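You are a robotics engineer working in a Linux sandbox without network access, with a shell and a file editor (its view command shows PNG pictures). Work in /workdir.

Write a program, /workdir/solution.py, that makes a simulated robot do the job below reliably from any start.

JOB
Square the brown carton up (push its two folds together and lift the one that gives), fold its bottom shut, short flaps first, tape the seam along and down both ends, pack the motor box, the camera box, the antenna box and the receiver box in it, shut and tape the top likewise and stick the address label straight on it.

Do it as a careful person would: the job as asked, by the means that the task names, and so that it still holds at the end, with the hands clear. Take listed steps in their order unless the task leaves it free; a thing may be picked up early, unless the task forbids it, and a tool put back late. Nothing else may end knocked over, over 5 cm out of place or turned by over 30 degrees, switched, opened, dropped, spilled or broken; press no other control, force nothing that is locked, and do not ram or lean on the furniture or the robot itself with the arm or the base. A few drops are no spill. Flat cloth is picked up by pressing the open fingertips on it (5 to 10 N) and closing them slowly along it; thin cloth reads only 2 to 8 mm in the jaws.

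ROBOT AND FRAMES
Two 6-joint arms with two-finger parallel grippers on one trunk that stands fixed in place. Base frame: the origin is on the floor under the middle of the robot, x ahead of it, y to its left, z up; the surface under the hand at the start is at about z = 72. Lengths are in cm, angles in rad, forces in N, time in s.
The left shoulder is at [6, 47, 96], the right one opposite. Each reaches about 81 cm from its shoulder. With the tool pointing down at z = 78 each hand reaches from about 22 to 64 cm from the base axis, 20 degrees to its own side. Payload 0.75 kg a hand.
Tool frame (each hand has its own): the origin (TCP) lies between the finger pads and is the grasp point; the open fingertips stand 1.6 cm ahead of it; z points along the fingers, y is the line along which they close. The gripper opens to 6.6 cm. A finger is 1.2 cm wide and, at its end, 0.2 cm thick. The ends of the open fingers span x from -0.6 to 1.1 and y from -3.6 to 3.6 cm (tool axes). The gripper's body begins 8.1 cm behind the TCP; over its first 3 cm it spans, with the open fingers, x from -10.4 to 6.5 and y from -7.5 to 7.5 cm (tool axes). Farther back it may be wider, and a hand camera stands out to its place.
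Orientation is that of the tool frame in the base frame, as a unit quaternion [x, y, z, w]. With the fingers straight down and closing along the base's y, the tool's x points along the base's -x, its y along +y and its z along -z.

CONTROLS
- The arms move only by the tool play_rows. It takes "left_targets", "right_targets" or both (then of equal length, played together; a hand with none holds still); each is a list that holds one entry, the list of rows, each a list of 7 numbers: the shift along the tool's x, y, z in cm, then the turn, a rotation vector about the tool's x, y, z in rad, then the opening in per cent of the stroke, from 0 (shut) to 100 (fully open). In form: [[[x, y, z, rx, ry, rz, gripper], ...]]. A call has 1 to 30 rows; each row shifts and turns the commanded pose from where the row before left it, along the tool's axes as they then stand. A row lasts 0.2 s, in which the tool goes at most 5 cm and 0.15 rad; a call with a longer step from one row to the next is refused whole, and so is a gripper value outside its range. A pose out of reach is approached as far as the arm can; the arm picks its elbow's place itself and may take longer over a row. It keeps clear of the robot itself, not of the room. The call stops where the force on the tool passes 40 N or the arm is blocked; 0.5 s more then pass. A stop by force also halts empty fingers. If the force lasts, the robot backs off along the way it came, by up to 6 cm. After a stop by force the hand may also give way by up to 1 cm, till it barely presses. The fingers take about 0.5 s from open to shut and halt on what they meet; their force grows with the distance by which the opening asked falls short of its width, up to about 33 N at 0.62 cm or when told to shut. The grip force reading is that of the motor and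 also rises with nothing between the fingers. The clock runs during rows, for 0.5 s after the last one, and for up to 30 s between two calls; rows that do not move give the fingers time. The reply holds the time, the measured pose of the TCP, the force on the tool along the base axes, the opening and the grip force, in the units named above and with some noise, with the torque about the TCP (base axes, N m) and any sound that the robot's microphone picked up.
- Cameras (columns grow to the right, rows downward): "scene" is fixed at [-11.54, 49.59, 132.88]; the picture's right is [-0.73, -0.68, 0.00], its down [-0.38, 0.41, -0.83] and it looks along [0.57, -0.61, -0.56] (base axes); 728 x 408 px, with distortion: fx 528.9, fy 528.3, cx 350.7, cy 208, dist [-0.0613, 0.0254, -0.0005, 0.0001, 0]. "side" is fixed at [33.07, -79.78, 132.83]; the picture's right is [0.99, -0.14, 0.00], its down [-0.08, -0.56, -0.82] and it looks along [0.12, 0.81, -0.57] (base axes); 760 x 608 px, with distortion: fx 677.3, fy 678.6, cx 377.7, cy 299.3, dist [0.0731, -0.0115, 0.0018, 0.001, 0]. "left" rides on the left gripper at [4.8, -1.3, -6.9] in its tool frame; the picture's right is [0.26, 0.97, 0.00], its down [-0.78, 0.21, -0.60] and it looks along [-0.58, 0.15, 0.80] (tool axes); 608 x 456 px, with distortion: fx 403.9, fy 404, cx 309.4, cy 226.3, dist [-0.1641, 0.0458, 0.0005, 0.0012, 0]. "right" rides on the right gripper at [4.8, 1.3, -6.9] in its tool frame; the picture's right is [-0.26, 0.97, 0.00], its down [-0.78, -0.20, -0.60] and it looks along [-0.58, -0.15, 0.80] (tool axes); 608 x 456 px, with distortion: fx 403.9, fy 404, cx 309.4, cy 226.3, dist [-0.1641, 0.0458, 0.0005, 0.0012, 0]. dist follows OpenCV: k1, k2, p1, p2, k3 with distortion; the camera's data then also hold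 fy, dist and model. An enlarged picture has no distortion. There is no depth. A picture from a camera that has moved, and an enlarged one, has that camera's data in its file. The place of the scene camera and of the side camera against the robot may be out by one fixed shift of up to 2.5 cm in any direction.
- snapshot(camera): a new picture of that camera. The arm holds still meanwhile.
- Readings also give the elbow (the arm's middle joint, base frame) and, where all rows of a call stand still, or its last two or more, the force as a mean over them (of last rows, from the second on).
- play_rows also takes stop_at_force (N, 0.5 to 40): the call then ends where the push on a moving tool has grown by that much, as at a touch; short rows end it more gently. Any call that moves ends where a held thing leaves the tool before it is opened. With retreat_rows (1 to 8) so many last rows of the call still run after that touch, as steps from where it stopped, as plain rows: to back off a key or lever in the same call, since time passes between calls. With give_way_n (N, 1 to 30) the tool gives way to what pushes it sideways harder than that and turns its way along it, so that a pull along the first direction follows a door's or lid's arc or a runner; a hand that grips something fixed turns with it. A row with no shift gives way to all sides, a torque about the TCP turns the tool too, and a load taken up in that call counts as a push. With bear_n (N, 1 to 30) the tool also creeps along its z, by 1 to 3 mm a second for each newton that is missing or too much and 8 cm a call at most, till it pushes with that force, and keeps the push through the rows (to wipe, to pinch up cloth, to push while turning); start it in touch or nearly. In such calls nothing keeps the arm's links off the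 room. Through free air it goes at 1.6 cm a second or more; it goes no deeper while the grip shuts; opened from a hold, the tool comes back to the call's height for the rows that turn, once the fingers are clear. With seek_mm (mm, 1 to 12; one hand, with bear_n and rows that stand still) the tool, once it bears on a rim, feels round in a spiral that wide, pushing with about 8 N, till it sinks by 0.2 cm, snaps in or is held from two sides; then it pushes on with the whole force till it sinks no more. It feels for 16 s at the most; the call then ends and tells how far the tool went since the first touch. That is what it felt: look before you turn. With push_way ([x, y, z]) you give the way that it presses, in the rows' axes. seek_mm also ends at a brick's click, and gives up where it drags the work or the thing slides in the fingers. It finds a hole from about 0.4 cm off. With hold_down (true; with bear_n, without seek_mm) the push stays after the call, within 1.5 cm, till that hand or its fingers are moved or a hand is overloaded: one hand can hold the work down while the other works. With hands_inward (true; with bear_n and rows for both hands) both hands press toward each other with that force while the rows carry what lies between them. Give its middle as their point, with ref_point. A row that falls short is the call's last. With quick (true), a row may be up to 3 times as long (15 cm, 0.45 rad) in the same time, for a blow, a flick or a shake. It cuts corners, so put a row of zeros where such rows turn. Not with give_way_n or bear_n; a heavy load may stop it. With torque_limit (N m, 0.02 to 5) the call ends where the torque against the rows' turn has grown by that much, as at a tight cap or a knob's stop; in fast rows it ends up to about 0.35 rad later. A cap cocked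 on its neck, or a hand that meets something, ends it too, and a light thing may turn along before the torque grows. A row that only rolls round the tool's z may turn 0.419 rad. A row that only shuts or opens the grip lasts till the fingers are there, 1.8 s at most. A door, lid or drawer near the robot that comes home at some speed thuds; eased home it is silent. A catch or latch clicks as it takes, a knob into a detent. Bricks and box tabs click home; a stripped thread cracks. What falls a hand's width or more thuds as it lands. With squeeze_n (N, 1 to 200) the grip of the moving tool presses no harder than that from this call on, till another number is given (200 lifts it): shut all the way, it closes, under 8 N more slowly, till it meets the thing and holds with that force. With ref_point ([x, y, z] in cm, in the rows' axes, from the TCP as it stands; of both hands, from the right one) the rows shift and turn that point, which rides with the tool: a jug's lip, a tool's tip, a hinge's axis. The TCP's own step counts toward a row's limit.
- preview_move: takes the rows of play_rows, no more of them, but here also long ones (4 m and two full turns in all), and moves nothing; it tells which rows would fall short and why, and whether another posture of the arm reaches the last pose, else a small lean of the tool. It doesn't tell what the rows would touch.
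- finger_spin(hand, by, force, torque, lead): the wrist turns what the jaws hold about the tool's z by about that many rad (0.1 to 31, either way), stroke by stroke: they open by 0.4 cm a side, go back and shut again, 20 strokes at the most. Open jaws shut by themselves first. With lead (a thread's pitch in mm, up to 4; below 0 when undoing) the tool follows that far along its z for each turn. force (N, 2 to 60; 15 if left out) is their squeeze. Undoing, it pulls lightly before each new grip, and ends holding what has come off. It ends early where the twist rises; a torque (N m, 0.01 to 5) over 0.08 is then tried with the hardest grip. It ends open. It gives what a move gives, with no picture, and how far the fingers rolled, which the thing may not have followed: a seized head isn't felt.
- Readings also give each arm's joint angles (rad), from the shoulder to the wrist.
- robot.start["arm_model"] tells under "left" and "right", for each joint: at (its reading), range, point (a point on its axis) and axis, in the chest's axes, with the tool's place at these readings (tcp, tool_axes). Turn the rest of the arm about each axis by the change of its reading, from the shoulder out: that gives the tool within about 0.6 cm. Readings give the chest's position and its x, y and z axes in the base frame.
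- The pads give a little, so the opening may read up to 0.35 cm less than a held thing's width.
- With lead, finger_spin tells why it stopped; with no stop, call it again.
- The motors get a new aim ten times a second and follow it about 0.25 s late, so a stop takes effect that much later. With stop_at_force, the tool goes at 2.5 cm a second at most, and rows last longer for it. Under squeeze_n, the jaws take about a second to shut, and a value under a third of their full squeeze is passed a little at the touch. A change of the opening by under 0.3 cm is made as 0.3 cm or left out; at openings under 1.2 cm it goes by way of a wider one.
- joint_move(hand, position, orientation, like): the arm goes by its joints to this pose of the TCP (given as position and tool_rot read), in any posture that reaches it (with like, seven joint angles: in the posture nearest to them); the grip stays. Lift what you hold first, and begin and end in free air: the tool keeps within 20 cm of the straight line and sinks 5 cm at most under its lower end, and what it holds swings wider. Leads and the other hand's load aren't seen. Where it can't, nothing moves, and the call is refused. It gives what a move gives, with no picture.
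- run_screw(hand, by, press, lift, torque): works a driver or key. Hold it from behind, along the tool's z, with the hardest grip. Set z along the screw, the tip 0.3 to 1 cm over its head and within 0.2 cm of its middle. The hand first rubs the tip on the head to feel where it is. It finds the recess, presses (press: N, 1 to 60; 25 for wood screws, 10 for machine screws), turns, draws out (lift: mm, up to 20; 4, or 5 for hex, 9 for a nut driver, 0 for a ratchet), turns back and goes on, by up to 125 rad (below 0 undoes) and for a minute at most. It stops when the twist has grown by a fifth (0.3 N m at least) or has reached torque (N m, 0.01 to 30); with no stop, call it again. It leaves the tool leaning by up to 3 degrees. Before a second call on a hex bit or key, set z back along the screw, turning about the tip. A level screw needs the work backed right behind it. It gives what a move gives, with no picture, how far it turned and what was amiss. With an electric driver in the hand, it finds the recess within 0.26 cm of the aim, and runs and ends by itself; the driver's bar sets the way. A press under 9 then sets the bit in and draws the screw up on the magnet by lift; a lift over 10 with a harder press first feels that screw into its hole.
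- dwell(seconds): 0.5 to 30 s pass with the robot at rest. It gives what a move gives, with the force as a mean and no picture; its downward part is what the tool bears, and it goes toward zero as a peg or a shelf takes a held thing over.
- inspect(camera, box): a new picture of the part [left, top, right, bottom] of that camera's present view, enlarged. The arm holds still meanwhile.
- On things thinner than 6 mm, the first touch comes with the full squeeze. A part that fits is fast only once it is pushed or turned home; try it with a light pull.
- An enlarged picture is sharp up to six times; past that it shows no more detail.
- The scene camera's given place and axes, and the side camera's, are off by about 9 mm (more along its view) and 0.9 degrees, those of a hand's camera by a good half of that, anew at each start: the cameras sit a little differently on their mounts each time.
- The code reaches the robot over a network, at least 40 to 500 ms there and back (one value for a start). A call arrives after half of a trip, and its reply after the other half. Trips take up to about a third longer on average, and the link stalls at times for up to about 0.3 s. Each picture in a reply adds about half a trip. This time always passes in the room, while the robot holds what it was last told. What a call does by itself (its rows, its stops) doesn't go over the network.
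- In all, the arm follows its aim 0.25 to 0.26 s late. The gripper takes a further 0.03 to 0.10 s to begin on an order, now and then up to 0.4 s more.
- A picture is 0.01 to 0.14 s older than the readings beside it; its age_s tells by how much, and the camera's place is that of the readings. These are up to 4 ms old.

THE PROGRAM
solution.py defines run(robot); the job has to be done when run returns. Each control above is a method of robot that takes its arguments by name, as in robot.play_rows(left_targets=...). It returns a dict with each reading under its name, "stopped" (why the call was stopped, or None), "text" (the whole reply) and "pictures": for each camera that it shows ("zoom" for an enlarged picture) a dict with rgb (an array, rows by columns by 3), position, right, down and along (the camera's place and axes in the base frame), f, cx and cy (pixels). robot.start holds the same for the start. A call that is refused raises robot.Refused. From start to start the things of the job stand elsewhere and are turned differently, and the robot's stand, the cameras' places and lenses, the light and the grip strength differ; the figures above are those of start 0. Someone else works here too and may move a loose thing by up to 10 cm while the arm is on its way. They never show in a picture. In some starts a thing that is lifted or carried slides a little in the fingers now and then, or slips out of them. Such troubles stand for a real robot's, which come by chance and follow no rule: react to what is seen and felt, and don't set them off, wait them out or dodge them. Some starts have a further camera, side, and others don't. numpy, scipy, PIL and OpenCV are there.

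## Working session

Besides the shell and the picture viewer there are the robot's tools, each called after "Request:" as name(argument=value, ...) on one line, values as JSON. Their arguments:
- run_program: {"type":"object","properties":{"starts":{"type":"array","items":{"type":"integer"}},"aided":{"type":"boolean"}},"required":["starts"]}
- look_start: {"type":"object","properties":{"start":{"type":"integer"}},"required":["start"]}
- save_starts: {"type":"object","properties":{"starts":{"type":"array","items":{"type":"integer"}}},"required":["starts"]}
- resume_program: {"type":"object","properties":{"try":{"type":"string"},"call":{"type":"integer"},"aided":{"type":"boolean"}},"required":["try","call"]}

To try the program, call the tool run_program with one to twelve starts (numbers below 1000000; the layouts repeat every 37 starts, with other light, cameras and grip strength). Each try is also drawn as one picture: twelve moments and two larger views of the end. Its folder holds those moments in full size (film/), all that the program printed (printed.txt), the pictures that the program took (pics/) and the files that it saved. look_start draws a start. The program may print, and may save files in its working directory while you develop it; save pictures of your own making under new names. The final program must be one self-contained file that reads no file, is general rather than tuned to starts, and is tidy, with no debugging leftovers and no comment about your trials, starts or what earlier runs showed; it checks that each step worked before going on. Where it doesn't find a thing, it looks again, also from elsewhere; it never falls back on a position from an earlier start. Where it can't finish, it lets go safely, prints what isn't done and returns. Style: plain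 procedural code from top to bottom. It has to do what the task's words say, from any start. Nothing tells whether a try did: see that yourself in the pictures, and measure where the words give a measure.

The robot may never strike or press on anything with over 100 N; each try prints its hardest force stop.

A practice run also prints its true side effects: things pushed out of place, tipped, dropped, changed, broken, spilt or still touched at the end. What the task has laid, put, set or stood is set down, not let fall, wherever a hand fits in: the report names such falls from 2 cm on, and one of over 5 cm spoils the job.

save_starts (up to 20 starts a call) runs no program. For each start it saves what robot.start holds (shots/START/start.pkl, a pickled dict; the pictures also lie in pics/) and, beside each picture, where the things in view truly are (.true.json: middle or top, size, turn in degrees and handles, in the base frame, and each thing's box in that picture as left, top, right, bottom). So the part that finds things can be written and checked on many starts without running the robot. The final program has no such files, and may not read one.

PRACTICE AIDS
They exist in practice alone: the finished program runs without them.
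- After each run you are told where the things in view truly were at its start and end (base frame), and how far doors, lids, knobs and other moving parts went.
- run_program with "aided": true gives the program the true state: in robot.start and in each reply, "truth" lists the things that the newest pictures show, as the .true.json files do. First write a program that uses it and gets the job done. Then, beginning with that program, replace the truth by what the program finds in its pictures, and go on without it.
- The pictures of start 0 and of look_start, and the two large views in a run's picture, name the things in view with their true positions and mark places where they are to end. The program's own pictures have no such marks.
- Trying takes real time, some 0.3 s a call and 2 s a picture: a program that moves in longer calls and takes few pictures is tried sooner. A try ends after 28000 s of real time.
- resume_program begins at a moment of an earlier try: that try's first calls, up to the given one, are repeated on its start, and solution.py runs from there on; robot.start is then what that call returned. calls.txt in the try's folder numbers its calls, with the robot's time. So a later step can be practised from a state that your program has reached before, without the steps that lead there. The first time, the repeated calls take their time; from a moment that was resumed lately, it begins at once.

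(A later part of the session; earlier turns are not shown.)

```bash
cd /workdir; cat src/4_find.py src/9_tape.py src/9a_pack.py
```

```text
# ---------------------------------------------------------------- looking

SIGHT = {hand: frame(vec(-0.43, -0.12 * SIDE[hand], 0.9), Y) for hand in HANDS}
SURVEY = {
    "left": [(0.78, 0.15, 1.3, 0.42, 1.1, 1.03), (0.77, 0.53, 0.82, 0.11, 1.68, 0.44), (0.65, 0.6, 1.08, 0.06, 1.23, -0.9),
             (0.86, 0.19, 1.18, -0.58, 1.79, -1.64), (0.99, 0.34, 1.65, -1.13, 1.08, -0.97), (0.91, 0.19, 1.77, -0.53, 0.74, -0.89),
             (-0.03, 0.02, 1.83, 0.98, 1.67, 0.28), (-0.45, 0.14, 2.23, 1.61, 1.62, 0.32)],
    "right": [(0.82, 0.2, 1.48, -0.1, 1.56, 1.27), (0.21, 0.03, 1.75, 0.89, 1.37, 1.0), (-0.14, 0.06, 1.6, 1.15, 1.26, 1.27),
              (-0.36, 0.51, 1.62, 1.42, 1.83, 0.97), (-0.44, 0.07, 1.52, 0.26, 2.0, -0.37), (0.16, 0.02, 2.07, 0.86, 1.04, -0.89),
              (0.74, 0.12, 1.47, -0.1, 1.21, -0.61), (0.64, 0.59, 0.84, 0.22, 1.54, -0.29)]}


def viewpoint(hand, point, far, around, used, line):
    """The nearest free posture from which a hand's camera sees a point, not close to the places used before.

    Where a line is given, the camera looks along it from its own end if it can.
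    """
    options = []
    for slope, azimuth, roll in itertools.product((48, 60, 72), range(0, 360, 30), range(0, 360, 30)):
        eye = point + far * (cos(slope) * heading(azimuth) + sin(slope) * Z)
        tool = frame(point - eye, heading(roll + 15)) @ SIGHT[hand].T
        q = inverse(hand, eye - tool @ LENS[hand], tool)
        if q is not None and ease(hand, q) > 0.2 and abs(q[3]) < 2 and all(norm(eye - other) > far / 2 for other in used):
            askew = 0.01 * abs(slope - 60) if line is None else 0.05 * slope + 0.04 * abs(wrap(azimuth - bearing(SIDE[hand] * line)))
            options.append((effort(q, ARM[hand]["q"]) + askew, eye, q))
    other_arm = cKDTree(np.vstack(body(OTHER[hand], around, OPEN)))
    for _, eye, q in sorted(options, key=lambda option: option[0]):
        sight = np.linspace(point, eye, 12)
        if (room(hand, q, OPEN) > 3 and other_arm.query(np.vstack(body(hand, q, OPEN) + [sight[4:]]))[0].min() > 5.5
                and gap(sight[2:], ("carton", "gun")) > 1):
            return q, eye
    return None, None


def locate(name, find, hands, point, far, line=None):
    """Look at a point with some hands' cameras till `find` makes out the thing, each time from elsewhere and farther off."""
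    used, views = [], []
    for more in (0, 6, 14, 20):
        postures = {hand: ARM[hand]["q"] if hand in hands or busy(hand) else REST for hand in HANDS}
        ready = []
        for hand in hands:
            q, eye = viewpoint(hand, point, far + more, postures[OTHER[hand]], used, line)
            if q is not None:
                postures[hand], ready, used = q, ready + [hand], used + [eye]
        travel({hand: (q, OPEN) for hand, q in postures.items() if not busy(hand)})
        views = [view for view in views if view["hand"] not in ready] + [picture(hand) for hand in ready]
        if views and find(views, 12 + more):
            return views
    raise Trouble(f"the {name} is not to be seen")


def look_round():
    """Calibrate the arms from pictures all round the table and find the things in them."""
    WORLD["unseen"] = [block((50, 0, TABLE), np.eye(3), (80, 200, 22)), block((80, 0, TABLE), np.eye(3), (36, 200, 56))]
    views = []
    for order in (1, -1):
        for postures in list(zip(*SURVEY.values()))[::order]:
            travel({hand: (np.array(q) - (0, 0.1 * (order < 0), 0, 0, 0, 0), OPEN) for hand, q in zip(HANDS, postures)})
            views += [picture(hand) for hand in HANDS]
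        points = calibrate(views)
        if points is not None:
            break
    else:
        raise Trouble("the pictures do not show enough to calibrate the arms")
    searches = {"label": (find_label, "left", vec(55, 16, LABEL_HEIGHT), 22), "gun": (find_gun, "right", vec(50, -55, TABLE), 22),
                "flat carton": (find_flat_carton, "right", vec(44, -22, TABLE), 22)}
    searches.update({name: (partial(find_box, name), "left", vec(43, 12, TABLE), 32) for name in BOXES})
    for name, (find, hand, middle, radius) in searches.items():
        if not find(views, middle, radius):
            locate(name, lambda views, _: find(views, middle, radius), [hand], middle, 42)
    del WORLD["unseen"]
    WORLD["leaflet"] = [find_leaflet(points)]


# ---------------------------------------------------------------- taping

GRASP, NOSE, ROLLER = vec(-7.7, -1.6, -0.3), vec(15.4, -1.6, -2.4), vec(14.4, -5.05, 0)
HANDLE = np.vstack([point + 0.5 * (CIRCLE * cos(slope) + Z * sin(slope)) for slope in (-90, -45, 0, 45, 90)
                    for point in corners(block((-8.55, -1.6, 0), np.eye(3), (11.6, 1.1, 2.4)))]
                   + [corners(block((-2.2, -1.6, 0), np.eye(3), (0.5, 3.2, 4)))])


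def locate_gun():
    middle = JOB["gun"][0]
    return locate("tape gun", lambda views, radius: find_gun(views, middle, radius), ["right"], middle, 36)


def gun_arc(place, angle=0, tilt=0, slide=0):
    """The hand on the handle, with the fingers tilted toward the gun's nose, while the gun stands on that at an angle.

    While it is still low, a gun that lies far away slides to where the arm can stand it upright.
    """
    axes = turn(Z, place[1])
    nose = place[0] + axes @ NOSE
    nose = nose - axes[:, 0] * min(angle / 28, 1) * max(0, norm((nose - shoulder("right"))[:2]) - 53)
    return nose + axes @ turn(Y, angle) @ (GRASP - slide * X - NOSE), axes @ turn(Y, -tilt) @ frame(-Z, Y)


def hung_gun(swivel, slide, depth):
    """The gun's origin and axes in the tool's axes; at a swivel of 0 it is in line with the fingers."""
    axes = turn(Y, swivel) @ np.column_stack([Z, Y, -X])
    return depth * X - axes @ (GRASP - slide * X), axes


def note_gun(*hung):
    origin, axes = hung_gun(*hung)
    load = np.vstack([middle + skin(-half, half, 2) @ axes.T for middle, _, half in gun_parts(origin, axes)])
    ARM["right"].update(load=load, holds=("gun",), point=origin + axes @ ROLLER)
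    JOB["hung"] = hung


def take_gun():
    """Take the gun by its handle and lift it in a light grip, so that it swivels till it hangs from the fingers."""
    views = locate_gun()
    tip, tool = gun_arc(JOB["gun"])
    reach({"right": at(tip + 7 * Z, tool, 4.5)})
    seen = JOB["gun"][0]
    if not find_gun(views + [picture("right")], seen, 3) or norm(JOB["gun"][0] - seen) > 2:
        raise Trouble("the tape gun is no longer where it was")
    tip, tool = gun_arc(JOB["gun"])
    go("right", tip + 3.5 * Z, tool)
    settle("right")
    go("right", tip, speed=1.2)
    squeeze("right", 8)
    check_gun()
    note_gun(-2, 0.8, 0.9)
    WORLD.pop("gun", None)
    move(*[{"right": at(*gun_arc(JOB["gun"], angle, angle / 7))} for angle in range(10, 91, 10)], speed=1.5)
    shift("right", 0.8 * Z)
    squeeze("right", 200)
    shift("right", 4 * Z - 3 * heading(JOB["gun"][1]), speed=1.5)
    check_gun()


def measure_gun():
    """See by the outline of its handle how the gun hangs between the fingers."""
    check_gun()
    view, (tip, tool) = picture("right"), pose("right")
    view["hidden"][:] = False
    red = (tint(view, "red") > 0.3) & (np.linalg.norm((shade(view) - ARM["right"]["white"])[..., :2], axis=-1) > 0.4)
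    count, patches, stats, _ = cv2.connectedComponentsWithStats(cv2.erode(red.astype(np.uint8), None))
    if count < 2:
        raise Trouble("the tape gun's handle is not to be seen")
    patch = cv2.dilate((patches == 1 + stats[1:, cv2.CC_STAT_AREA].argmax()).astype(np.uint8), None)
    view["handle"] = cv2.fillConvexPoly(np.full(red.shape, -1, np.float32), cv2.convexHull(cv2.findNonZero(patch)), 1)

    def model(swivel, slide, depth, aside):
        origin, axes = hung_gun(swivel, slide, depth)
        return [("handle", [tip + (origin + aside * Y + HANDLE @ axes.T) @ tool.T])]

    (swivel, slide, depth, _), quality = fit([view], model, (*JOB["hung"], 0), (2, 0.4, 0.3, 0.2))
    print('   hung', vec(swivel, slide, depth, quality))
    if quality < 0.7 or not -11 < swivel < 14:
        raise Trouble("the tape gun does not hang as it should")
    note_gun(swivel, slide + 0.6, depth - 0.5)


def check_gun():
    if not 1.5 < width("right") < 3:
        raise Trouble("the right hand does not hold the tape gun")


def lay_gun_down():
    """Stand the gun on its nose where it came from and lower its handle."""
    home, (swivel, slide, _) = JOB["gun home"], JOB["hung"]
    arc = [gun_arc(home, 58 * share, (32 + swivel) * share, slide) for share in np.linspace(1, 0, 7)]
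    reach({"right": at(arc[0][0] + 6 * Z, arc[0][1])})
    move(*[{"right": at(*target)} for target in arc], speed=1.3)
    release("right", 4.5)
    shift("right", 8 * Z)
    JOB["gun"], WORLD["gun"] = home, gun_parts(home[0], turn(Z, home[1]))


def roller_pose(point, u, lean):
    """The right hand's pose that puts the middle of the roller at a point, with the gun leaning along u."""
    axes = turn(np.cross(Z, u), lean) @ np.column_stack([-Z, -u, np.cross(Z, u)])
    tool = axes @ hung_gun(*JOB["hung"])[1].T
    return point - tool @ ARM["right"]["point"], tool


def run_tape(top, u):
    """Roll tape from the middle of the seam over the right end, down it and up again to press it on, and cut it off."""
    def roller(along, rise, lean, push=NONE):
        return {"right": at(*roller_pose(top + along * u + rise * Z, u, lean), push=push)}

    reach(roller(24, 5, 10))
    measure_gun()
    move(roller(6, 5, 25), roller(-2, 3, 25))
    settle("right")
    move(*[roller(-2, 0.6, 25, -4 * Z)] * 2, speed=0.5); see('down')
    (tip, tool), (swivel, slide, depth) = pose("right"), JOB["hung"]
    note_gun(swivel, slide + ((tip + tool @ ARM["right"]["point"] - top)[2] - 1.2) / cos(25), depth)
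    move(roller(-2, 1.2, 25, -7 * Z))
    move(roller(9, 1.2, 33, -7 * Z), speed=0.8); see('edge')
    move(roller(10.8, 1, 42, -6 * Z), roller(11, 0.6, 62, -4 * Z), speed=0.8, swing=0.06); see('leant')
    move(roller(13.6, 0, 62, -2 * Z), roller(13.2, -1.8, 62), speed=0.8); see('over')
    move(roller(12.5, -2.8, 62, -3 * u), {**roller(11.5, -2.8, 62, -7 * u), "left": at(push=3 * u - 20 * Z)}, speed=0.4); see('w2')
    move(roller(11.5, -5, 62, -7 * u), speed=0.4); see('tab')
    move(roller(11.5, 0.8, 62, -7 * u), speed=0.4); see('up')
    move({**roller(12, -5.6, 62, -4 * u), "left": at(push=-16 * Z)}, speed=0.6); see('again')
    move(*[roller(12.5 + out, -5.6, lean, -3 * u) for out, lean in ((0, 62), (0, 50), (0.05, 40), (0.5, 30))], speed=1.2, swing=0.06)
    move(roller(22, -5.6, 30), speed=0.8); see('off')
    move(roller(22, 3, 20))


def shows_tape(top, u, view):
    """Whether the right half of the seam and the end below it differ in colour from the card on both sides."""
    v, colours = np.cross(Z, u), shade(view)[..., :2]
    colours[view["hidden"][::2, ::2]] = np.nan
    for middle, way in [(top + along * u, u) for along in (0, 5, 9)] + [(top + LENGTH / 2 * u - down * Z, 0.5 * Z) for down in (1.6, 3.4)]:
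        patch = middle + np.stack(np.meshgrid(*[np.linspace(-1, 1, 7)] * 2), -1) @ (way, v)
        pixels = [(project(view, patch + across * v) / 2).astype(np.float32) for across in (0, -5.3, 5.3)]
        strip, *sides = (np.median(cv2.remap(colours, where, None, cv2.INTER_NEAREST, borderValue=(np.nan,) * 2), axis=(0, 1)) for where in pixels)
        contrasts = [norm(strip - side) for side in sides if np.isfinite(strip - side).all()]
        print('   contrast', np.round(contrasts, 2))
        if min(contrasts, default=0) < 0.045:
            return False
    return (view["eye"] - top) @ u > LENGTH / 2 + 6


def tape_half():
    """Tape the right half of the seam and down the right end."""
    middle, u = centre_carton(*FLAPS)
    top = middle + 5.5 * Z
    hold_flaps(top, u)
    take_gun()
    run_tape(top, u)
    lift_off("left", 5 * Z)
    lay_gun_down()
    locate("tape", lambda views, _: shows_tape(top, u, views[0]), ["right"], top + 6 * u, 34, u)


# ---------------------------------------------------------------- packing

PACKING = {"motor box": (2.2, -3.5), "camera box": (2.3, 3.4), "antenna box": (-5.7, -3.4), "receiver box": (-4.9, 2.6)}
FLOOR = TABLE + 0.8


def pack_box(name):
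    """Set a box down in its corner of the carton; the hand leans toward the middle, where there is room for it."""
    middle, u = centre_carton(*FLAPS)
    if max(JOB["carton"]["near"], JOB["carton"]["far"]) > -18:
        bend_long_flaps(middle + 5.5 * Z, u, -72)
        middle, u = centre_carton(*FLAPS)
    (along, across), size, v = PACKING[name], vec(*BOXES[name][1]), np.cross(Z, u)
    views = locate_box(name, ["right"])
    grasps = [(Z * max(size[2] - 1.8, 0.9) - (abs(along) - np.clip(abs(along), 2.5, 3.3)) * end * X, frame(-Z, -end * Y)) for end in (1, -1)]
    opening = min(size[1] + 2.2, OPEN)

    def merit(grasp):
        poses = [above(*box_pose(JOB[name], *grasp), rise) for rise in (0, 6)]
        clear = min(clearance("right", poses, opening, (name, "deck")), 1)
        return clear if clear < 0 else clear + min(ease("right", inverse("right", *poses[0])), 0.5) - 0.1 * poses[0][1][0, 0]

    tip, tool = max(grasps, key=merit)
    take_box(name, views, "right", tip, tool, opening)
    axes = turn(u, 12.5 * np.sign(across)) @ turn(Z, bearing(along * tool[0, 0] * u))
    foot = vec(*middle[:2], FLOOR + 0.11 * size[1]) + along * u + across * v
    tip, tool = foot + axes @ tip, axes @ tool
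    reach({"right": at(tip + 21 * Z, tool)})
    go("right", tip + 12 * Z)
    settle("right")
    go("right", tip + 2 * Z, speed=1.5)
    go("right", tip - 0.2 * Z, speed=0.6)
    check_hold("right", name)
    if (pose("right")[0] - tip)[2] > 1:
        go("right", tip + 21 * Z, speed=2)
        raise Trouble(f"something is in the way of the {name}")
    release("right", size[1] + 1)
    JOB[name] = foot, bearing(u)
    go("right", tip + 8 * Z, speed=2)
    total, count = agreement([picture("right")], [(BOXES[name][0], [corners(block(foot + size[2] / 2 * Z, turn(Z, bearing(u)), size))])])
    go("right", tip + 19 * Z)
    print('   in carton', total / (count + 1), count)
    if total <= -0.6 * count:
        raise Trouble(f"the {name} is not to be seen in the carton")
```

```bash
cd /workdir; cat src/9b_label.py; cat dev/harness.py; cat dev/r; cat dev/t1.py; cat dev/m8.py
```

```text
# ---------------------------------------------------------------- the label

def label_pose(middle, yaw, pitch, skew, roll, back=0.0):
    """The left hand's pinch on the near end of a label, which slopes away from it by `pitch`."""
    tool = turn(Z, yaw) @ turn(Y, pitch) @ turn(Z, skew) @ frame(X, roll * Z)
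    return middle - 3.3 * heading(yaw) - back * unit(tool[:, 2] * (1, 1, 0)), tool


def label_place(side):
    """Where the leaflet shows the label: in the middle of one of the top's long flaps."""
    middle, axes = carton_frame(JOB["carton"])
    return middle + axes @ vec(0, 3.6 * side, TOP)


def best_pinch():
    """The roomiest way to take the label and lay it on: (merit, pitch at the feeder, side of the seam, pitch there, skew, roll)."""
    options = []
    for skew, roll in itertools.product((0, -20, 20, -40, 40, -60, 60), (1, -1)):
        def taking(pitch):
            poses = [label_pose(JOB["label"][0] + rise * Z, JOB["label"][1], pitch, skew, roll, back) for back, rise in ((0, 0), (3, 0), (4, 6))]
            return min(clearance("left", poses, 2.6, ("label", "feeder")), clearance("left", poses[1:], 2.6, ("label",)), 2) - 0.03 * pitch

        def laying(way):
            poses = [label_pose(label_place(way[0]) + rise * Z, JOB["carton"]["yaw"], way[1], skew, roll, back) for back, rise in ((0, 2), (4, 2), (0, 8))]
            return min(clearance("left", poses, 0, ()), 1.2) - 0.02 * way[1]

        pitch, way = max((13, 22, 32), key=taking), max(itertools.product((-1, 1), (25, 35, 45)), key=laying)
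        options.append((taking(pitch) + laying(way) - 0.015 * abs(skew), pitch, *way, skew, roll))
    print('   pinch', max(options))
    return max(options)


def push_carton_aside():
    """Push the shut carton a little to the right, away from the feeder."""
    middle, u = carton_frame(JOB["carton"])[0], heading(JOB["carton"]["yaw"])
    tip, tool = clamp_pose("left", middle + 3 * Z, u, 0, 10, 2.5)
    reach({"left": at(tip + 5 * Z, tool, OPEN)})
    move({"left": at(tip)}, {"left": at(tip + 7 * u, push=3 * u)}, {"left": at(tip + 4 * u, push=NONE)}, speed=1.2)
    shift("left", 5 * Z - u)
    set_carton(x=middle[0] + 4.5 * u[0], y=middle[1] + 4.5 * u[1])


def take_label():
    """Pinch the end of the label that stands out of the feeder and peel it off."""
    def hold(back, rise=0.0):
        return label_pose(JOB["label"][0] + rise * Z, JOB["label"][1], pitch, *pinch[2:], back)

    for pushes_left in (2, 1, 0):
        locate_carton()
        place = JOB["label"][0]
        locate("label", lambda views, radius: find_label(views, place, radius, 0.8), ["left"], place, 30)
        merit, pitch, *pinch = best_pinch()
        if merit > 1.6 or not pushes_left:
            break
        push_carton_aside()
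    reach({"left": at(*hold(4, 6), 2.6)})
    go("left", *hold(3))
    settle("left")
    go("left", *hold(0), speed=0.7)
    settle("left")
    grip("left", 0, 4)
    shift("left", 6 * Z - 4 * heading(JOB["label"][1]), speed=0.7)
    WORLD.pop("label", None)
    ARM["left"]["load"] = skin((-1.5, -3, -4), (7.5, 3, 0), 2) @ turn(Z, JOB["label"][1]).T @ aim("left")[1]
    JOB["pinch"] = pinch
    shift("left", 4 * Z); lab('taken')


def find_laid_label(slope, views, radius):
    """Find the label on the carton, and by what angle it is askew; its left end is raised by a slope."""
    def sheet(x, y, yaw):
        return corners(block((x, y, TABLE + HEIGHT + CARD + 4.5 * sin(slope)), turn(Z, yaw) @ turn(Y, slope), (9, 6, 0.05)))

    patch = sheet(*label_place(JOB["pinch"][0])[:2], JOB["carton"]["yaw"])
    if not busy("left") and not find_carton((), [{**view, "hidden": view["hidden"] | cover(view, [patch], 10)} for view in views], radius):
        return False
    place, yaw, top = label_place(JOB["pinch"][0]), JOB["carton"]["yaw"], corners(WORLD["carton"][0])[1::2]
    found, _ = fit(views, lambda *x: [("white", [sheet(*x)]), ("brown", [top])], (*place[:2], yaw), (1, 1, 6))
    total, count = agreement(views, [("white", [sheet(*found)])])
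    JOB["laid"] = vec(*found[:2], place[2]), found[2] - yaw
    print('   laid', JOB['laid'][0] - place, JOB['laid'][1], total / (count + 100))
    return total > 0.2 * (count + 100) and norm(JOB["laid"][0] - place) < 3.5


def sees_laid_label(slope):
    try:
        locate("label", partial(find_laid_label, slope), [hand for hand in HANDS if not busy(hand)], label_place(JOB["pinch"][0]), 40, -Y)
    except Trouble:
        return False
    return True


def dab(before, point):
    """Hop from one point of the label to the next with the right hand's fingertips, and press there."""
    hovers = [{"right": at(place + 1.5 * Z, push=NONE)} for place in (before, point)]
    move(*hovers, *[{"right": at(point, push=-12 * Z)}] * 3, speed=1)


def press_label(points, opening):
    """Press the label down at one point after another, and stay on the last."""
    u = heading(JOB["carton"]["yaw"])
    reach({"right": at(points[0] + 5 * Z, frame(-u * sin(14) - Z * cos(14), np.cross(Z, u)), opening)})
    go("right", points[0] + 1.5 * Z)
    settle("right")
    for before, point in zip(points[:1] + points, points):
        dab(before, point)


def lay_label():
    """Lay the label on the top and straighten it; the right hand holds it down while the left one comes off its glue."""
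    def hold(rise, back=0.0):
        return label_pose(place + rise * Z, yaw, *pinch, back)

    _, u = locate_carton()
    side, *pinch = JOB["pinch"]
    place, yaw = label_place(side), bearing(u)
    reach({"left": at(*hold(8))})
    ARM["left"]["load"] = np.zeros((1, 3))
    for tries_left in (2, 1, 0):
        go("left", *hold(5.4))
        settle("left")
        go("left", *hold(1.4), speed=0.7); lab('down')
        laid, askew = JOB["laid"] if sees_laid_label(12) else (label_place(side), 0)
        if (abs(askew) < 4 and norm(laid - label_place(side)) < 1.4) or not tries_left:
            break
        shift("left", 4 * Z, speed=1)
        place, yaw = place + label_place(side) - laid, yaw - askew
    press_label([laid + 3.2 * u, laid + 0.6 * u], 0); lab('pressed')
    release("left", 0.8)
    go("left", *hold(1.6, 4), speed=0.5)
    shift("left", 8 * Z - 7 * u)
    dab(laid + 0.6 * u, laid - 3.2 * u)
    lift_off("right", 5 * Z); lab('free')


def stick_label():
    """Bring the label onto the carton, press all of it down, and see that it lies straight."""
    if not busy("left") and not ("pinch" in JOB and sees_laid_label(0)):
        take_label()
    if busy("left"):
        lay_label()
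    if not sees_laid_label(0):
        raise Trouble("the label is not on the carton")
    laid, way = JOB["laid"][0], heading(JOB["carton"]["yaw"] + JOB["laid"][1])
    for opening, end in ((0, 3), (3.6, -3.4)):
        press_label([laid + along * way for along in (end, 0, -end)], opening)
        lift_off("right", 5 * Z)
    lab('end')
    if not sees_laid_label(0) or abs(JOB["laid"][1]) > 10:
        raise Trouble("the label does not lie straight on the carton")


# ================= development harness
import pickle, time, traceback
np.set_printoptions(precision=2,suppress=True,linewidth=200)
DEV=dict(T={},n=0,views=[],fresh={},t0=time.time())
def _note(r):
    DEV['fresh']={t['name']:t for t in r.get('truth') or []}
    for n,t in DEV['fresh'].items(): DEV['T'][n]=dict(t,at=r.get('time_s',LINK.get('reply',{}).get('time_s',0)))
class Spy:
    def __init__(s,robot): s.robot=robot; s.start=robot.start; s.Refused=robot.Refused; _note(robot.start)
    def __getattr__(s,name):
        f=getattr(s.robot,name)
        def g(**k):
            DEV['n']+=1; t0=time.time(); r=f(**k); _note(r)
            if time.time()-t0>60:
                print('SLOW call',DEV['n'],name,'%.0f s'%(time.time()-t0)); DEV['slow']=DEV.get('slow',0)+time.time()-t0; DEV['troubles'].append('slow@%d'%DEV['n'])
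                if DEV['slow']>400: raise SystemExit('SLOW')
            for l in r.get('text','').split('\n'):
                if l.startswith('heard'): print('     ',r.get('time_s'),l[:90])
            if r.get('stopped'): print('     ',r['time_s'],'STOP',r['stopped'])
            return r
        return g
_picture=picture
def picture(hand):
    v=_picture(hand)
    d={k:x for k,x in v.items() if k in('hand','lens','read','eye','axes','arms')}
    d.update(jpg=cv2.imencode('.png',v['rgb'])[1],hid=np.packbits(v['hidden']),truth=dict(DEV['T']),fresh=list(DEV['fresh']),t=LINK['reply']['time_s'],n=DEV['n'],
             q={h:read_joints(h) for h in HANDS},w={h:width(h) for h in HANDS},ARM={h:dict(ARM[h]) for h in HANDS},WORLD=dict(WORLD),tag=DEV.get('tag'),job={k:x for k,x in JOB.items()})
    pickle.dump(d,open('view_%04d.pkl'%DEV['n'],'wb'))
    return v
def checkpoint(name):
    pickle.dump(dict(ARM=ARM,WORLD=WORLD,JOB=JOB,reply={k:v for k,v in LINK['reply'].items() if k!='pictures'},n=DEV['n'],T=DEV['T']),open(f'ck_{name}.pkl','wb'))
    print(f'CHECKPOINT {name} call {DEV["n"]} t={LINK["reply"]["time_s"]} real={time.time()-DEV["t0"]:.0f}')
def restore(robot,path):
    c=pickle.load(open('/workdir/runs/'+path,'rb')); WORLD.clear(); ARM.update(c['ARM']); WORLD.update(c['WORLD']); JOB.update(c['JOB']); DEV.update(n=c['n'],T=c['T'])
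    LINK.update(robot=Spy(robot),reply=c['reply'],heard=[]); k=JOB.get('carton',{})
    for h in HANDS: ARM[h].setdefault('holds',None)
    d=max(norm(np.subtract(robot.start[h+'_position'],c['reply'][h+'_position'])) for h in HANDS)
    if d>1: raise SystemExit('REPLAY DIVERGED %.1f'%d)
    if 'short' in k: k.update(left=k['short'],right=k.pop('short'),near=k['long'],far=k.pop('long'))
def show(tag,*hs):
    r=LINK['reply']
    for h in hs or HANDS:
        p=pose(h)[0]; print(f"   {tag} t={r['time_s']} {h[0]} p={p.round(1)} p-aim={p-aim(h)[0]} lag={(lag(h)*1000).round().astype(int)} F={np.round(r[h+'_contact_force'])} w={width(h)}")
def spy(cam='scene'):
    LINK['robot'].snapshot(camera=cam)
def angles():
    T=DEV['T']; ab={'left':'L','right':'R','front':'F','back':'B','bottom':'b','top':'t','wall':'W','flap':''}; now=LINK['reply']['time_s']
    c=T.get('brown carton',{})
    print('   carton',c.get('centre'),c.get('yaw'),c.get('tilt'),' '.join(''.join(ab[w] for w in n.split()[2:])+('=%g' if t['at']>=now-0.5 else '~%g')%t['now'] for n,t in sorted(T.items()) if 'now' in t and n.startswith('brown') and ('top' if JOB['carton']['under'] else 'bottom') in n))
def now(): return LINK['reply']['time_s']
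def _watch(fn,key,truth,period,off=lambda t:0,dyaw=0):
    f=globals()[fn]
    def g(*a):
        t0=time.process_time(); ok=f(*a); k=key or a[0]; t=DEV['T'].get(truth or k)
        if not ok: print('    ',now(),fn,k,'NOT FOUND q=%.2f'%DEV.get('q',9))
        elif t: print('    ',now(),k,'err',(JOB[k][0]-t['centre']-off(t))[:2].round(1),'yaw %.1f'%wrap(JOB[k][1]-t['yaw']-dyaw,90 if k=='motor box' else period),'q=%.2f'%DEV.get('q',9),'cpu %.1f'%(time.process_time()-t0),'' if (truth or k) in DEV['fresh'] else '(old)')
        return ok
    globals()[fn]=g
_fit=fit
def fit(*a,**k):
    r=_fit(*a,**k); DEV['q']=r[1]; return r
_watch('find_box',None,None,180); _watch('find_flat_carton','flat carton','brown carton',360,lambda t:7.6*heading(t['yaw']))
_watch('find_label','label','address label',360,dyaw=90); _watch('find_gun','gun','red tape gun',360)
_fc=find_carton
def find_carton(*a):
    t0=time.process_time(); ok=_fc(*a); c=JOB['carton']; t=DEV['T'].get('brown carton'); m,ax=carton_frame(c); e=''
    if t and 'brown carton' in DEV['fresh']:
        fronts=[m+sg*(BREADTH/2-0.18)*(ax@heading(c['shear'])) for sg in(1,-1)]; e=min((f-t['centre'] for f in fronts),key=norm).round(1); e=f"err {e} yaw {wrap(c['yaw']-t['yaw'],180):.1f}"
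    print('    ',now(),'carton','' if ok else 'NOT FOUND',' '.join('%s %.1f'%(k,c[k]) for k in('x','y','yaw')),*('%s%.0f'%(k[0].upper(),c[k]) for k in a[0]),e,'q=%.2f cpu %.1f'%(DEV['q'],time.process_time()-t0)); return ok
MOCK=__import__('os').getcwd()=='/tmp/mock'
_print=print; _log=open('log.txt','w',buffering=1); DEV.update(depth=0,seen={},skip=None,troubles=[],stop=None,ck=None)
def print(*a,**k):
    _print(*a,file=_log,**k)
    if MOCK or DEV.get('loud'): _print(*a)
_run,_attempt,_connect=run,attempt,connect
class Enough(Exception): pass
def attempt(step,*a):
    if DEV['depth'] or step is let_go: return _attempt(_noting(step),*a) if step is not let_go else _attempt(step,*a)
    n=step.__name__; DEV['seen'][n]=DEV['seen'].get(n,0)+1; tag=n+str(DEV['seen'][n])
    if DEV['skip']:
        if DEV['skip']!=tag and not (n=='park_box' and DEV['skip'].startswith(n)): return
        DEV['skip']=None; restore(LINK['robot'].robot,DEV['ck'])
    elif DEV['stop']==tag: raise Enough()
    else: checkpoint(tag)
    DEV['depth']+=1; DEV['step']=tag
    try: return _attempt(_noting(step),*a)
    finally:
        DEV['depth']-=1
        if 'carton' in JOB and not MOCK: angles()
def _noting(step):
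    def f(*a):
        try: return step(*a)
        except (Trouble,LINK['robot'].Refused) as e:
            tb=traceback.extract_tb(e.__traceback__); DEV['troubles'].append('%s@%d %s: %s'%(DEV['step'],DEV['n'],'>'.join(x.name for x in tb[2:5]),str(e)[:60]))
            print('TROUBLE',now(),'call',DEV['n'],' > '.join('%s:%d'%(x.name,x.lineno) for x in tb[1:]),e)
            if not MOCK: spy(); show('at')
            raise
    f.__name__=step.__name__; return f
def connect(robot):
    if DEV['ck']: restore(robot,DEV['ck'])
    else: _connect(Spy(robot))
def whole(robot,ck=None,stop=None):
    DEV.update(ck=ck,skip=ck and ck.split('/ck_')[1][:-4],stop=stop); _run(robot); checkpoint('end')
def run(robot):
    try: main(robot)
    except Enough: checkpoint(DEV['stop'])
    except Exception:
        e=traceback.format_exc(); print(e); _print(e[-500:])
    _print('END',DEV.get('step'),'t',LINK['reply']['time_s'],'calls',DEV['n'],'real %.0f'%(time.time()-DEV['t0']),*['\n '+t for t in DEV['troubles'][:6]])
if __import__('os').getcwd()=='/tmp/mock':
    def locate(name,find,hands,point,far,line=None):
        postures={hand: ARM[hand]["q"] if hand in hands or busy(hand) else REST for hand in HANDS}
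        for hand in hands:
            q,eye=viewpoint(hand,point,far,postures[OTHER[hand]],[],line)
            if q is None: print('MOCK: no viewpoint',name,hand)
            else: postures[hand]=q
        travel({hand: (q, OPEN) for hand, q in postures.items() if not busy(hand)})
        if name=='carton' and JOB.get('carton',{}).get('shear',0)>80: set_carton(shear=90)
        return []
    def settle(*a,**k): pass
    def learn(hand): pass
    def spy(cam=0): pass
    def angles(): pass
    def check_hold(*a): pass
def true_carton():
    t=DEV['T']['brown carton']; c=JOB['carton']; m,ax=carton_frame(c); yaw=c['yaw']+wrap(t['yaw']-c['yaw'],180); u=heading(yaw); v=np.cross(Z,u)
    return min((np.array(t['centre'])+sg*7.65*v for sg in(1,-1)),key=lambda p:norm(p-m)),u,v
def see(tag):
    spy(); t=DEV['T']['red tape gun']; c=np.array(t['centre']); d=c-t['handles'][0]; tip,tool=pose('right'); old='' if 'red tape gun' in DEV['fresh'] else 'OLD'
    if 'hung' in JOB and ARM['right']['load'] is not None:
        gz=unit(np.cross(d,tool[:,1])); gx=turn(gz,-10.3)@unit(d); gy=np.cross(gz,gx); P=c+14.4*gx-5.05*gy; l=gx@tool; s=''
        if 'carton' in JOB: M,u,v=true_carton(); r=P-M-5.5*Z; s='uvz %s'%vec(r@u,r@v,r[2]).round(1)
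        print('  %s t=%s roller'%(tag,now()),s,'swivel %.1f (%.1f) play %.1f'%(np.degrees(np.arctan2(l[0],l[2])),JOB['hung'][0],np.degrees(np.arcsin(l[1]))),'off model',((P-tip)@tool-ARM['right']['point']).round(1),'F',np.round(LINK['reply']['right_contact_force']),'w',width('right'),'grip',LINK['reply']['right_grasp_force'],old)
    else: print('  ',tag,'gun',t['centre'],t['yaw'],t.get('tilt'),old)
def tapes():
    for n,t in DEV['T'].items():
        if 'tape' in n and n!='red tape gun': print('   TAPE',{k:x for k,x in t.items() if k!='box'})
if __import__('os').getcwd()=='/tmp/mock':
    def find_gun(*a): return True
    def find_box(*a): return True
    def find_label(*a): return True
    def picture(h): return None
    def measure_gun(): note_gun(float(__import__('os').environ.get('SW',-6)),1.8,0.9)
    def check_gun(): pass
    def see(t): pass
    def pose(hand): return aim(hand)
def log():
    if __import__('os').getcwd()=='/tmp/mock': return
    spy(); M,u,v=true_carton(); print('   M',M,'yaw %.0f'%bearing(u),'tilt',DEV['T']['brown carton']['tilt'],*[f"{h[0]} uvz={((pose(h)[0]-M)@np.column_stack([u,v,Z])).round(1)} err={(pose(h)[0]-aim(h)[0]).round(1)}" for h in HANDS])
def gunlog(tag):
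    if __import__('os').getcwd()=='/tmp/mock': return
    spy(); t=DEV['T']['red tape gun']; tip,tool=pose('right'); print('  ',tag,'handle in tool',((np.array(t['handles'][0])-tip)@tool).round(1),'centre',((np.array(t['centre'])-tip)@tool).round(1),'c',t['centre'],'yaw',t['yaw'],'tilt',t.get('tilt'),'w',width('right'),'err',(tip-aim('right')[0]).round(1),'F',np.round(LINK['reply']['right_contact_force']),'' if 'red tape gun' in DEV['fresh'] else 'OLD')
def boxes():
    if __import__('os').getcwd()=='/tmp/mock': return
    M,u,v=true_carton()
    for n in BOXES:
        t=DEV['T'][n]; print('   ',n,((np.array(t['centre'])-M)@np.column_stack([u,v,Z])+(0,0,M[2]-BOXES[n][1][2]/2)).round(1),'yaw %.0f'%wrap(t['yaw']-bearing(u),180),'tilt',t.get('tilt'),'' if n in DEV['fresh'] else 'OLD',end=';')
    print()
def lab(tag):
    if __import__('os').getcwd()=='/tmp/mock': return
    spy(); t=DEV['T']['address label']; M,u,v=true_carton(); ax=np.column_stack([u,v,Z])
    print('   label',tag,((np.array(t['centre'])-M)@ax).round(1),'askew %.0f'%wrap(t['yaw']+90-bearing(u),180),'tilt',t.get('tilt'),t.get('foot_top_z'),'left tip',((pose('left')[0]-M)@ax).round(1),'M',M.round(1),'' if 'address label' in DEV['fresh'] else 'OLD')
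if __import__('os').getcwd()=='/tmp/mock':
    def sees_laid_label(slope): JOB["laid"]=label_place(JOB["pinch"][0]),0; return True
    def agreement(*a): return 1,1
def twlog(tag,plan):
    if __import__('os').getcwd()=='/tmp/mock': return
    spy(); t=DEV['T']['brown carton']; u=heading(t['yaw']); d=lambda f:f('left')[0]-f('right')[0]; m=lambda f:(f('left')[0]+f('right')[0])/2
    print('   tw',tag,'plan %.1f'%plan,'true-plan %.1f'%wrap(t['yaw']-plan,180),'hands-aim %.1f'%wrap(bearing(d(pose))-bearing(d(aim))),'span %.1f'%(norm(d(pose))-norm(d(aim))),'mid err',(m(pose)-m(aim)).round(1),'mid',m(pose).round(1),'true',(t['centre']+7.65*np.cross(u,Z)).round(1))
def flog(tag):
    if MOCK: return
    spy(); M,u,v=true_carton(); print('  ',tag,*[f"{h[0]} err={((pose(h)[0]-aim(h)[0])@np.column_stack([u,v,Z])).round(1)}" for h in HANDS],end=''); angles()
_play=play
def play(tracks,**o):
    k=DEV.get('film')
    if not k or MOCK or o: return _play(tracks,**o)
    n=max(len(t) for t in tracks.values())
    for i in range(0,n,k):
        _play({h:t[i:i+k] or t[-1:] for h,t in tracks.items()}); T=DEV['T']
        if ARM['right']['holds']==('gun',): see('f%d'%DEV['n']); continue
        spy(); c=T['brown carton']
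        print('   film',DEV['n'],c['centre'],c['yaw'],c['tilt'],'S',T.get('brown carton right wall',{}).get('now'),*[f"{h[0]} {pose(h)[0].round(1)} e{(pose(h)[0]-aim(h)[0]).round(1)}" for h in HANDS])
def filmed(name,k):
    f=globals()[name]
    def g(*a,**kw):
        DEV['film']=k
        try: return f(*a,**kw)
        finally: DEV['film']=0
    g.__name__=name; globals()[name]=g
_travel=travel
def travel(g):
    k=DEV.get('film'); DEV['film']=0
    try: return _travel(g)
    finally: DEV['film']=k
_settle=settle
def settle(*a,**kw):
    k=DEV.get('film'); DEV['film']=0
    try: return _settle(*a,**kw)
    finally: DEV['film']=k
#!/bin/bash
# r [ck [stop]] : build the whole-job dev version; FILM="name:rows ..." films steps
cd /workdir; python3 - "$@" > dev/m0.py <<'P'
import sys,os
a=sys.argv[1:]+['','']
print("def main(robot):")
for f in os.environ.get('FILM','').split(): print("    filmed(%r,%s)"%tuple(f.split(':')))
print("    DEV['loud']=%r; whole(robot,%r,%r)"%(bool(os.environ.get('LOUD')),a[0] if a[0] not in('','-') else None,a[1] or None))
P
dev/mk dev/m0.py
from ld import *
for s in (12,15,31,33):
    c=pickle.load(open(f'/workdir/runs/124_start{s}/ck_end.pkl','rb')); ARM.update(c['ARM']); WORLD.clear(); WORLD.update(c['WORLD']); JOB.update(c['JOB'])
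    hand=[h for h in HANDS if ARM[h]['holds']][0]; name,tip,tool,opening=ARM[hand]['holds']
    print(s,hand,name,'tip',tip,'z',tool[:,2],'y',tool[:,1],opening)
    for yaw in range(0,360,90):
        place=vec(*PARKING[name],DECK),yaw; poses=[above(*box_pose(place,tip,tool),r) for r in (0,6)]
        print('  ',yaw,poses[0][1][:,2],[inverse(hand,*p) is not None for p in poses],'%.1f'%clearance(hand,poses,opening,('deck',)))
def main(robot):
    import json,glob
    restore(robot,'096_start0/ck_held2.pkl')
    for s in range(37):
        T={}
        for f in glob.glob(f'/workdir/shots/{s}/pics/*.true.json'):
            for t in json.load(open(f))['things']: T[t['name']]=t
        l=T['address label']; x,y,_=l['centre']; yaw=l['yaw']+90
        WORLD['label']=placed(x,y,LABEL_HEIGHT,yaw,[((0,0,0),(9,6,0.05))]); WORLD['feeder']=placed(x,y,LABEL_HEIGHT,yaw,[((3.8,0,-3.75),(12,11.8,7.5))]); JOB['label']=vec(x,y,LABEL_HEIGHT),yaw
        WORLD['leaflet']=[block((90,0,80),np.eye(3),(2,2,2))]
        choose_bench(); set_carton(x=JOB['bench'][0],y=JOB['bench'][1],yaw=-90,near=90,far=90,left=90,right=90)
        print(s,JOB['bench'][:2],x,y,yaw,end=''); best_pinch(carton_frame(JOB['carton'])[0]+5.3*Z-heading(-90),heading(-90))
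```

```bash
cd /workdir; cp -r src bak/src_1405; grep -n CHECKPOINT runs/124_start10/log.txt runs/124_start24/log.txt runs/124_start21/log.txt | cut -c1-110; W=200 dev/lg 124_start10 | grep -n -A22 "turn_over1" | cut -c1-200; FILM="roll_carton:3" dev/r 124_start10/ck_turn_over1.pkl pack_box1
```

```text
runs/124_start10/log.txt:1:CHECKPOINT look_round1 call 0 t=0.0 real=0
runs/124_start10/log.txt:9:CHECKPOINT park_box1 call 25 t=30.3 real=176
runs/124_start10/log.txt:12:CHECKPOINT park_box2 call 40 t=78.5 real=198
runs/124_start10/log.txt:15:CHECKPOINT park_box3 call 54 t=98.2 real=212
runs/124_start10/log.txt:18:CHECKPOINT park_box4 call 68 t=119.2 real=226
runs/124_start10/log.txt:21:CHECKPOINT open_up1 call 82 t=142.3 real=243
runs/124_start10/log.txt:25:CHECKPOINT stand_up1 call 107 t=190.8 real=282
runs/124_start10/log.txt:33:CHECKPOINT fold_flaps1 call 136 t=255.1 real=329
runs/124_start10/log.txt:47:CHECKPOINT tape_half1 call 187 t=345.6 real=397
runs/124_start10/log.txt:73:CHECKPOINT tape_half2 call 242 t=439.3 real=479
runs/124_start10/log.txt:115:CHECKPOINT turn_over1 call 355 t=661.6 real=650
runs/124_start10/log.txt:120:CHECKPOINT pack_box1 call 367 t=693.4 real=677
runs/124_start10/log.txt:157:CHECKPOINT end call 471 t=858.4 real=815
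runs/124_start24/log.txt:1:CHECKPOINT look_round1 call 0 t=0.0 real=0
runs/124_start24/log.txt:9:CHECKPOINT park_box1 call 25 t=33.9 real=158
runs/124_start24/log.txt:12:CHECKPOINT park_box2 call 39 t=81.8 real=188
runs/124_start24/log.txt:21:CHECKPOINT park_box3 call 62 t=118.4 real=214
runs/124_start24/log.txt:24:CHECKPOINT park_box4 call 79 t=152.8 real=236
runs/124_start24/log.txt:27:CHECKPOINT open_up1 call 94 t=183.2 real=255
runs/124_start24/log.txt:37:CHECKPOINT stand_up1 call 174 t=324.0 real=361
runs/124_start24/log.txt:45:CHECKPOINT fold_flaps1 call 200 t=389.0 real=408
runs/124_start24/log.txt:59:CHECKPOINT tape_half1 call 246 t=484.4 real=482
runs/124_start24/log.txt:85:CHECKPOINT tape_half2 call 301 t=584.6 real=566
runs/124_start24/log.txt:118:CHECKPOINT turn_over1 call 398 t=781.5 real=723
runs/124_start24/log.txt:123:CHECKPOINT pack_box1 call 410 t=815.0 real=751
runs/124_start24/log.txt:178:CHECKPOINT end call 565 t=1085.7 real=949
runs/124_start21/log.txt:1:CHECKPOINT look_round1 call 0 t=0.0 real=0
runs/124_start21/log.txt:9:CHECKPOINT park_box1 call 25 t=28.6 real=159
runs/124_start21/log.txt:12:CHECKPOINT park_box2 call 39 t=72.9 real=186
runs/124_start21/log.txt:15:CHECKPOINT park_box3 call 54 t=95.7 real=204
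runs/124_start21/log.txt:18:CHECKPOINT park_box4 call 68 t=119.3 real=221
runs/124_start21/log.txt:21:CHECKPOINT open_up1 call 85 t=149.7 real=243
runs/124_start21/log.txt:24:CHECKPOINT stand_up1 call 101 t=180.8 real=269
runs/124_start21/log.txt:67:CHECKPOINT end call 175 t=344.3 real=408
113:CHECKPOINT turn_over1 call 355 t=661.6 real=650
114-666.0 carton x 37.6 y -10.2 yaw -93.8 err [ 0. -0.5 0.1] yaw -1.8 q=0.87
115-span 22.388760054963424
116-span 22.514984619834564
117-carton [38.8, -9.9, 72.2] 91.0 0 Bt=-0.7 Ft~2 Lt=1 Rt=0.3
118-CHECKPOINT pack_box1 call 367 t=693.4 real=677
119-697.8 carton x 35.6 y -10.6 yaw -89.7 N0 R24 F0 L18 err [ 4.4 -0.7 5. ] yaw -0.7 q=0.94
120--72 l err=[ 0.3 -2. -0.5] r err=[ 0.9 0.9 -0.3] carton [38.8, -9.9, 72.2] 91.0 0 Bt=-0.7 Ft~2 Lt=1 Rt=0.3
121--72 l err=[ 0.1 -2.2 -0.7] r err=[ 1.1 1. -0.6] carton [38.8, -9.9, 72.2] 91.0 0 Bt=-0.7 Ft~2 Lt=1 Rt=0.3
122--72 l err=[-0.2 -1.8 -0.8] r err=[ 1. 0.6 -0.9] carton [38.8, -9.9, 72.2] 91.0 0 Bt=-0.7 Ft~2 Lt=1 Rt=0.3
123--72 l err=[-0.4 -0.9 -0.8] r err=[ 0.7 0.3 -1.1] carton [38.8, -9.9, 72.2] 91.0 0 Bt=-0.7 Ft~2 Lt=1 Rt=0.3
124-723.6 carton x 33.6 y -9.9 yaw -90.1 N14 R24 F-16 L24 err [2.4 0. 5. ] yaw -1.1 q=0.89
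125-tw eased plan 90.0 true-plan 26.0 hands-aim -1.1 span -0.2 mid err [ 0.3 -0.1 0.5] mid [ 37.3 -10.1 80.7] true [52.8 -1.3 72.2]
126-746.5 carton x 42.0 y -7.8 yaw -63.8 N14 R30 F-16 L24 err [3. 0.3 5. ] yaw 0.2 q=0.88
127-tw eased plan 90.0 true-plan 3.0 hands-aim -0.8 span 0.4 mid err [ 0.3 -0.2 -0.1] mid [ 37.3 -10.2 80.1] true [49.5 -8.2 72.4]
128-769.8 carton x 37.2 y -8.6 yaw -87.9 N8 R24 F-10 L24 err [3.1 0.1 5. ] yaw -1.9 q=0.91
129-775.7 motor box err [0.5 0.1] yaw -0.8 q=0.66 
130-779.7 motor box err [ 0.5 -0. ] yaw 0.4 q=0.72 
131-790.7 STOP stopped in row 1 (right hand): the force on the tool passed its limit at 40 N (the readings are from after the stop); the commanded pose is now the measured one
132-TROUBLE 790.7 call 427 pack_box:1789 > settle:2242 > settle:511 > play:2220 > play:376 stopped in row 1 (right hand): the force on the tool passed its limit at 40 N (the readings are from after th
133-pack box: stopped in row 1 (right hand): the force on the tool passed its limit at 40 N (the readings are from after the stop); the commanded pose is now the measured one
134-807.6 carton x 37.8 y -8.2 yaw -88.7 N8 R24 F-4 L24 err [ 3.3 -0. 5. ] yaw -2.7 q=0.95
135-tw eased plan 90.0 true-plan 31.0 hands-aim -0.7 span -0.4 mid err [ 0. -0.3 -0.1] mid [ 37. -10.3 80.1] true [52.8 -0.2 72.2]
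14:04:11
```

Request:
resume_program(try="124_start10", call=355, aided=true)

```text
start 10: the program ran to its end; ended at 712 s after 62 calls; force stops 0; side effects: ct motor is still touched; ct camera is still touched; ct antenna is still touched; ct receiver is still touched; picture: runs/125_start10/film.png
truly, at the start (base frame, cm): brown carton middle [41.5, -11.5, 72.2], turned -90.0 degrees; motor box middle [38.3, 17.5, 74.0], turned -150.0 degrees; brown carton inside top [37.0, -11.5, 79.8], turned -90.0 degrees; camera box middle [29.3, 5.0, 73.8], turned 141.0 degrees; antenna box middle [51.8, 4.8, 73.4], turned -86.0 degrees; receiver box middle [39.1, 6.4, 73.2], turned 167.0 degrees; address label middle [51.8, 17.0, 79.5], turned -90.0 degrees; brown carton left bottom flap middle [33.0, -8.0, 72.8], turned to 0.0 degrees (shut 90.0, open 0.0); brown carton front bottom flap middle [32.6, -11.5, 72.2], turned to 0.0 degrees (shut 90.0, open 0.0); brown carton back bottom flap middle [32.6, -26.5, 73.1], turned to 0.0 degrees (shut 90.0, open 0.0); brown carton left wall middle [41.5, -8.0, 72.8], turned to 2.0 degrees (shut 90.0, open 0.0); brown carton back wall middle [41.5, -26.5, 73.1], turned to 178.0 degrees (shut 90.0, open 0.0); brown carton right bottom flap middle [33.0, -30.0, 72.4], turned to -0.0 degrees (shut 90.0, open 0.0); brown carton right wall middle [41.5, -30.0, 72.4], turned to 2.0 degrees (shut 90.0, open 0.0); brown carton left top flap middle [50.0, -8.0, 72.8], turned to 0.0 degrees (shut 90.0, open 0.0); label feeder middle [55.6, 17.0, 75.7], turned -90.0 degrees
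truly, at the end (base frame, cm): brown carton middle [38.7, -10.0, 72.2], turned 91.0 degrees; motor box middle [13.4, 5.0, 85.3], turned -178.0 degrees; brown carton inside top [43.1, -9.9, 79.8], turned 91.0 degrees; camera box middle [13.2, -4.7, 85.1], turned -180.0 degrees; antenna box middle [2.6, 4.5, 84.7], turned 3.0 degrees; receiver box middle [3.4, -4.7, 84.5], turned -179.0 degrees; address label middle [51.8, 17.0, 79.5], turned -90.0 degrees; brown carton right wall middle [38.5, 1.3, 79.9], turned to 89.0 degrees (shut 90.0, open 0.0); brown carton left wall middle [38.8, -21.0, 79.9], turned to 89.0 degrees (shut 90.0, open 0.0); brown carton left top flap middle [30.3, -21.1, 79.9], turned to 1.1 degrees (shut 90.0, open 0.0); brown carton right top flap middle [30.0, 1.2, 79.8], turned to 0.6 degrees (shut 90.0, open 0.0); brown carton right bottom flap middle [43.1, -2.4, 79.9], turned to 91.4 degrees (shut 90.0, open 0.0); brown carton left bottom flap middle [43.4, -17.1, 79.8], turned to 91.1 degrees (shut 90.0, open 0.0); brown carton back wall middle [38.7, -9.7, 87.5], turned to 91.0 degrees (shut 90.0, open 0.0); brown carton back top flap middle [29.8, -9.9, 87.6], turned to -0.6 degrees (shut 90.0, open 0.0); brown carton back bottom flap middle [43.7, -9.6, 83.7], turned to 90.3 degrees (shut 90.0, open 0.0)
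truly, parts that move: brown carton left bottom flap turns from 90 (shut) to 0 (open) degrees: 0 at the start, 0 to 172 on the way, 91.1 at the end; brown carton front bottom flap turns from 90 (shut) to 0 (open) degrees: 0 at the start, -1.5 to 90.5 on the way, 90.3 at the end; brown carton back bottom flap turns from 90 (shut) to 0 (open) degrees: 0 at the start, -1.5 to 90.6 on the way, 90.3 at the end; brown carton left wall turns from 90 (shut) to 0 (open) degrees: 2 at the start, 2 to 135 on the way, 89 at the end; brown carton back wall turns from 90 (shut) to 0 (open) degrees: 178 at the start, 45 to 178 on the way, 91 at the end; brown carton right bottom flap turns from 90 (shut) to 0 (open) degrees: -0 at the start, -0 to 172 on the way, 91.4 at the end; brown carton right wall turns from 90 (shut) to 0 (open) degrees: 2 at the start, 2 to 135 on the way, 89 at the end; brown carton left top flap turns from 90 (shut) to 0 (open) degrees: 0 at the start, 0 to 2.5 on the way, 1.1 at the end
END turn_over1 t 712.1 calls 417 real 499
```

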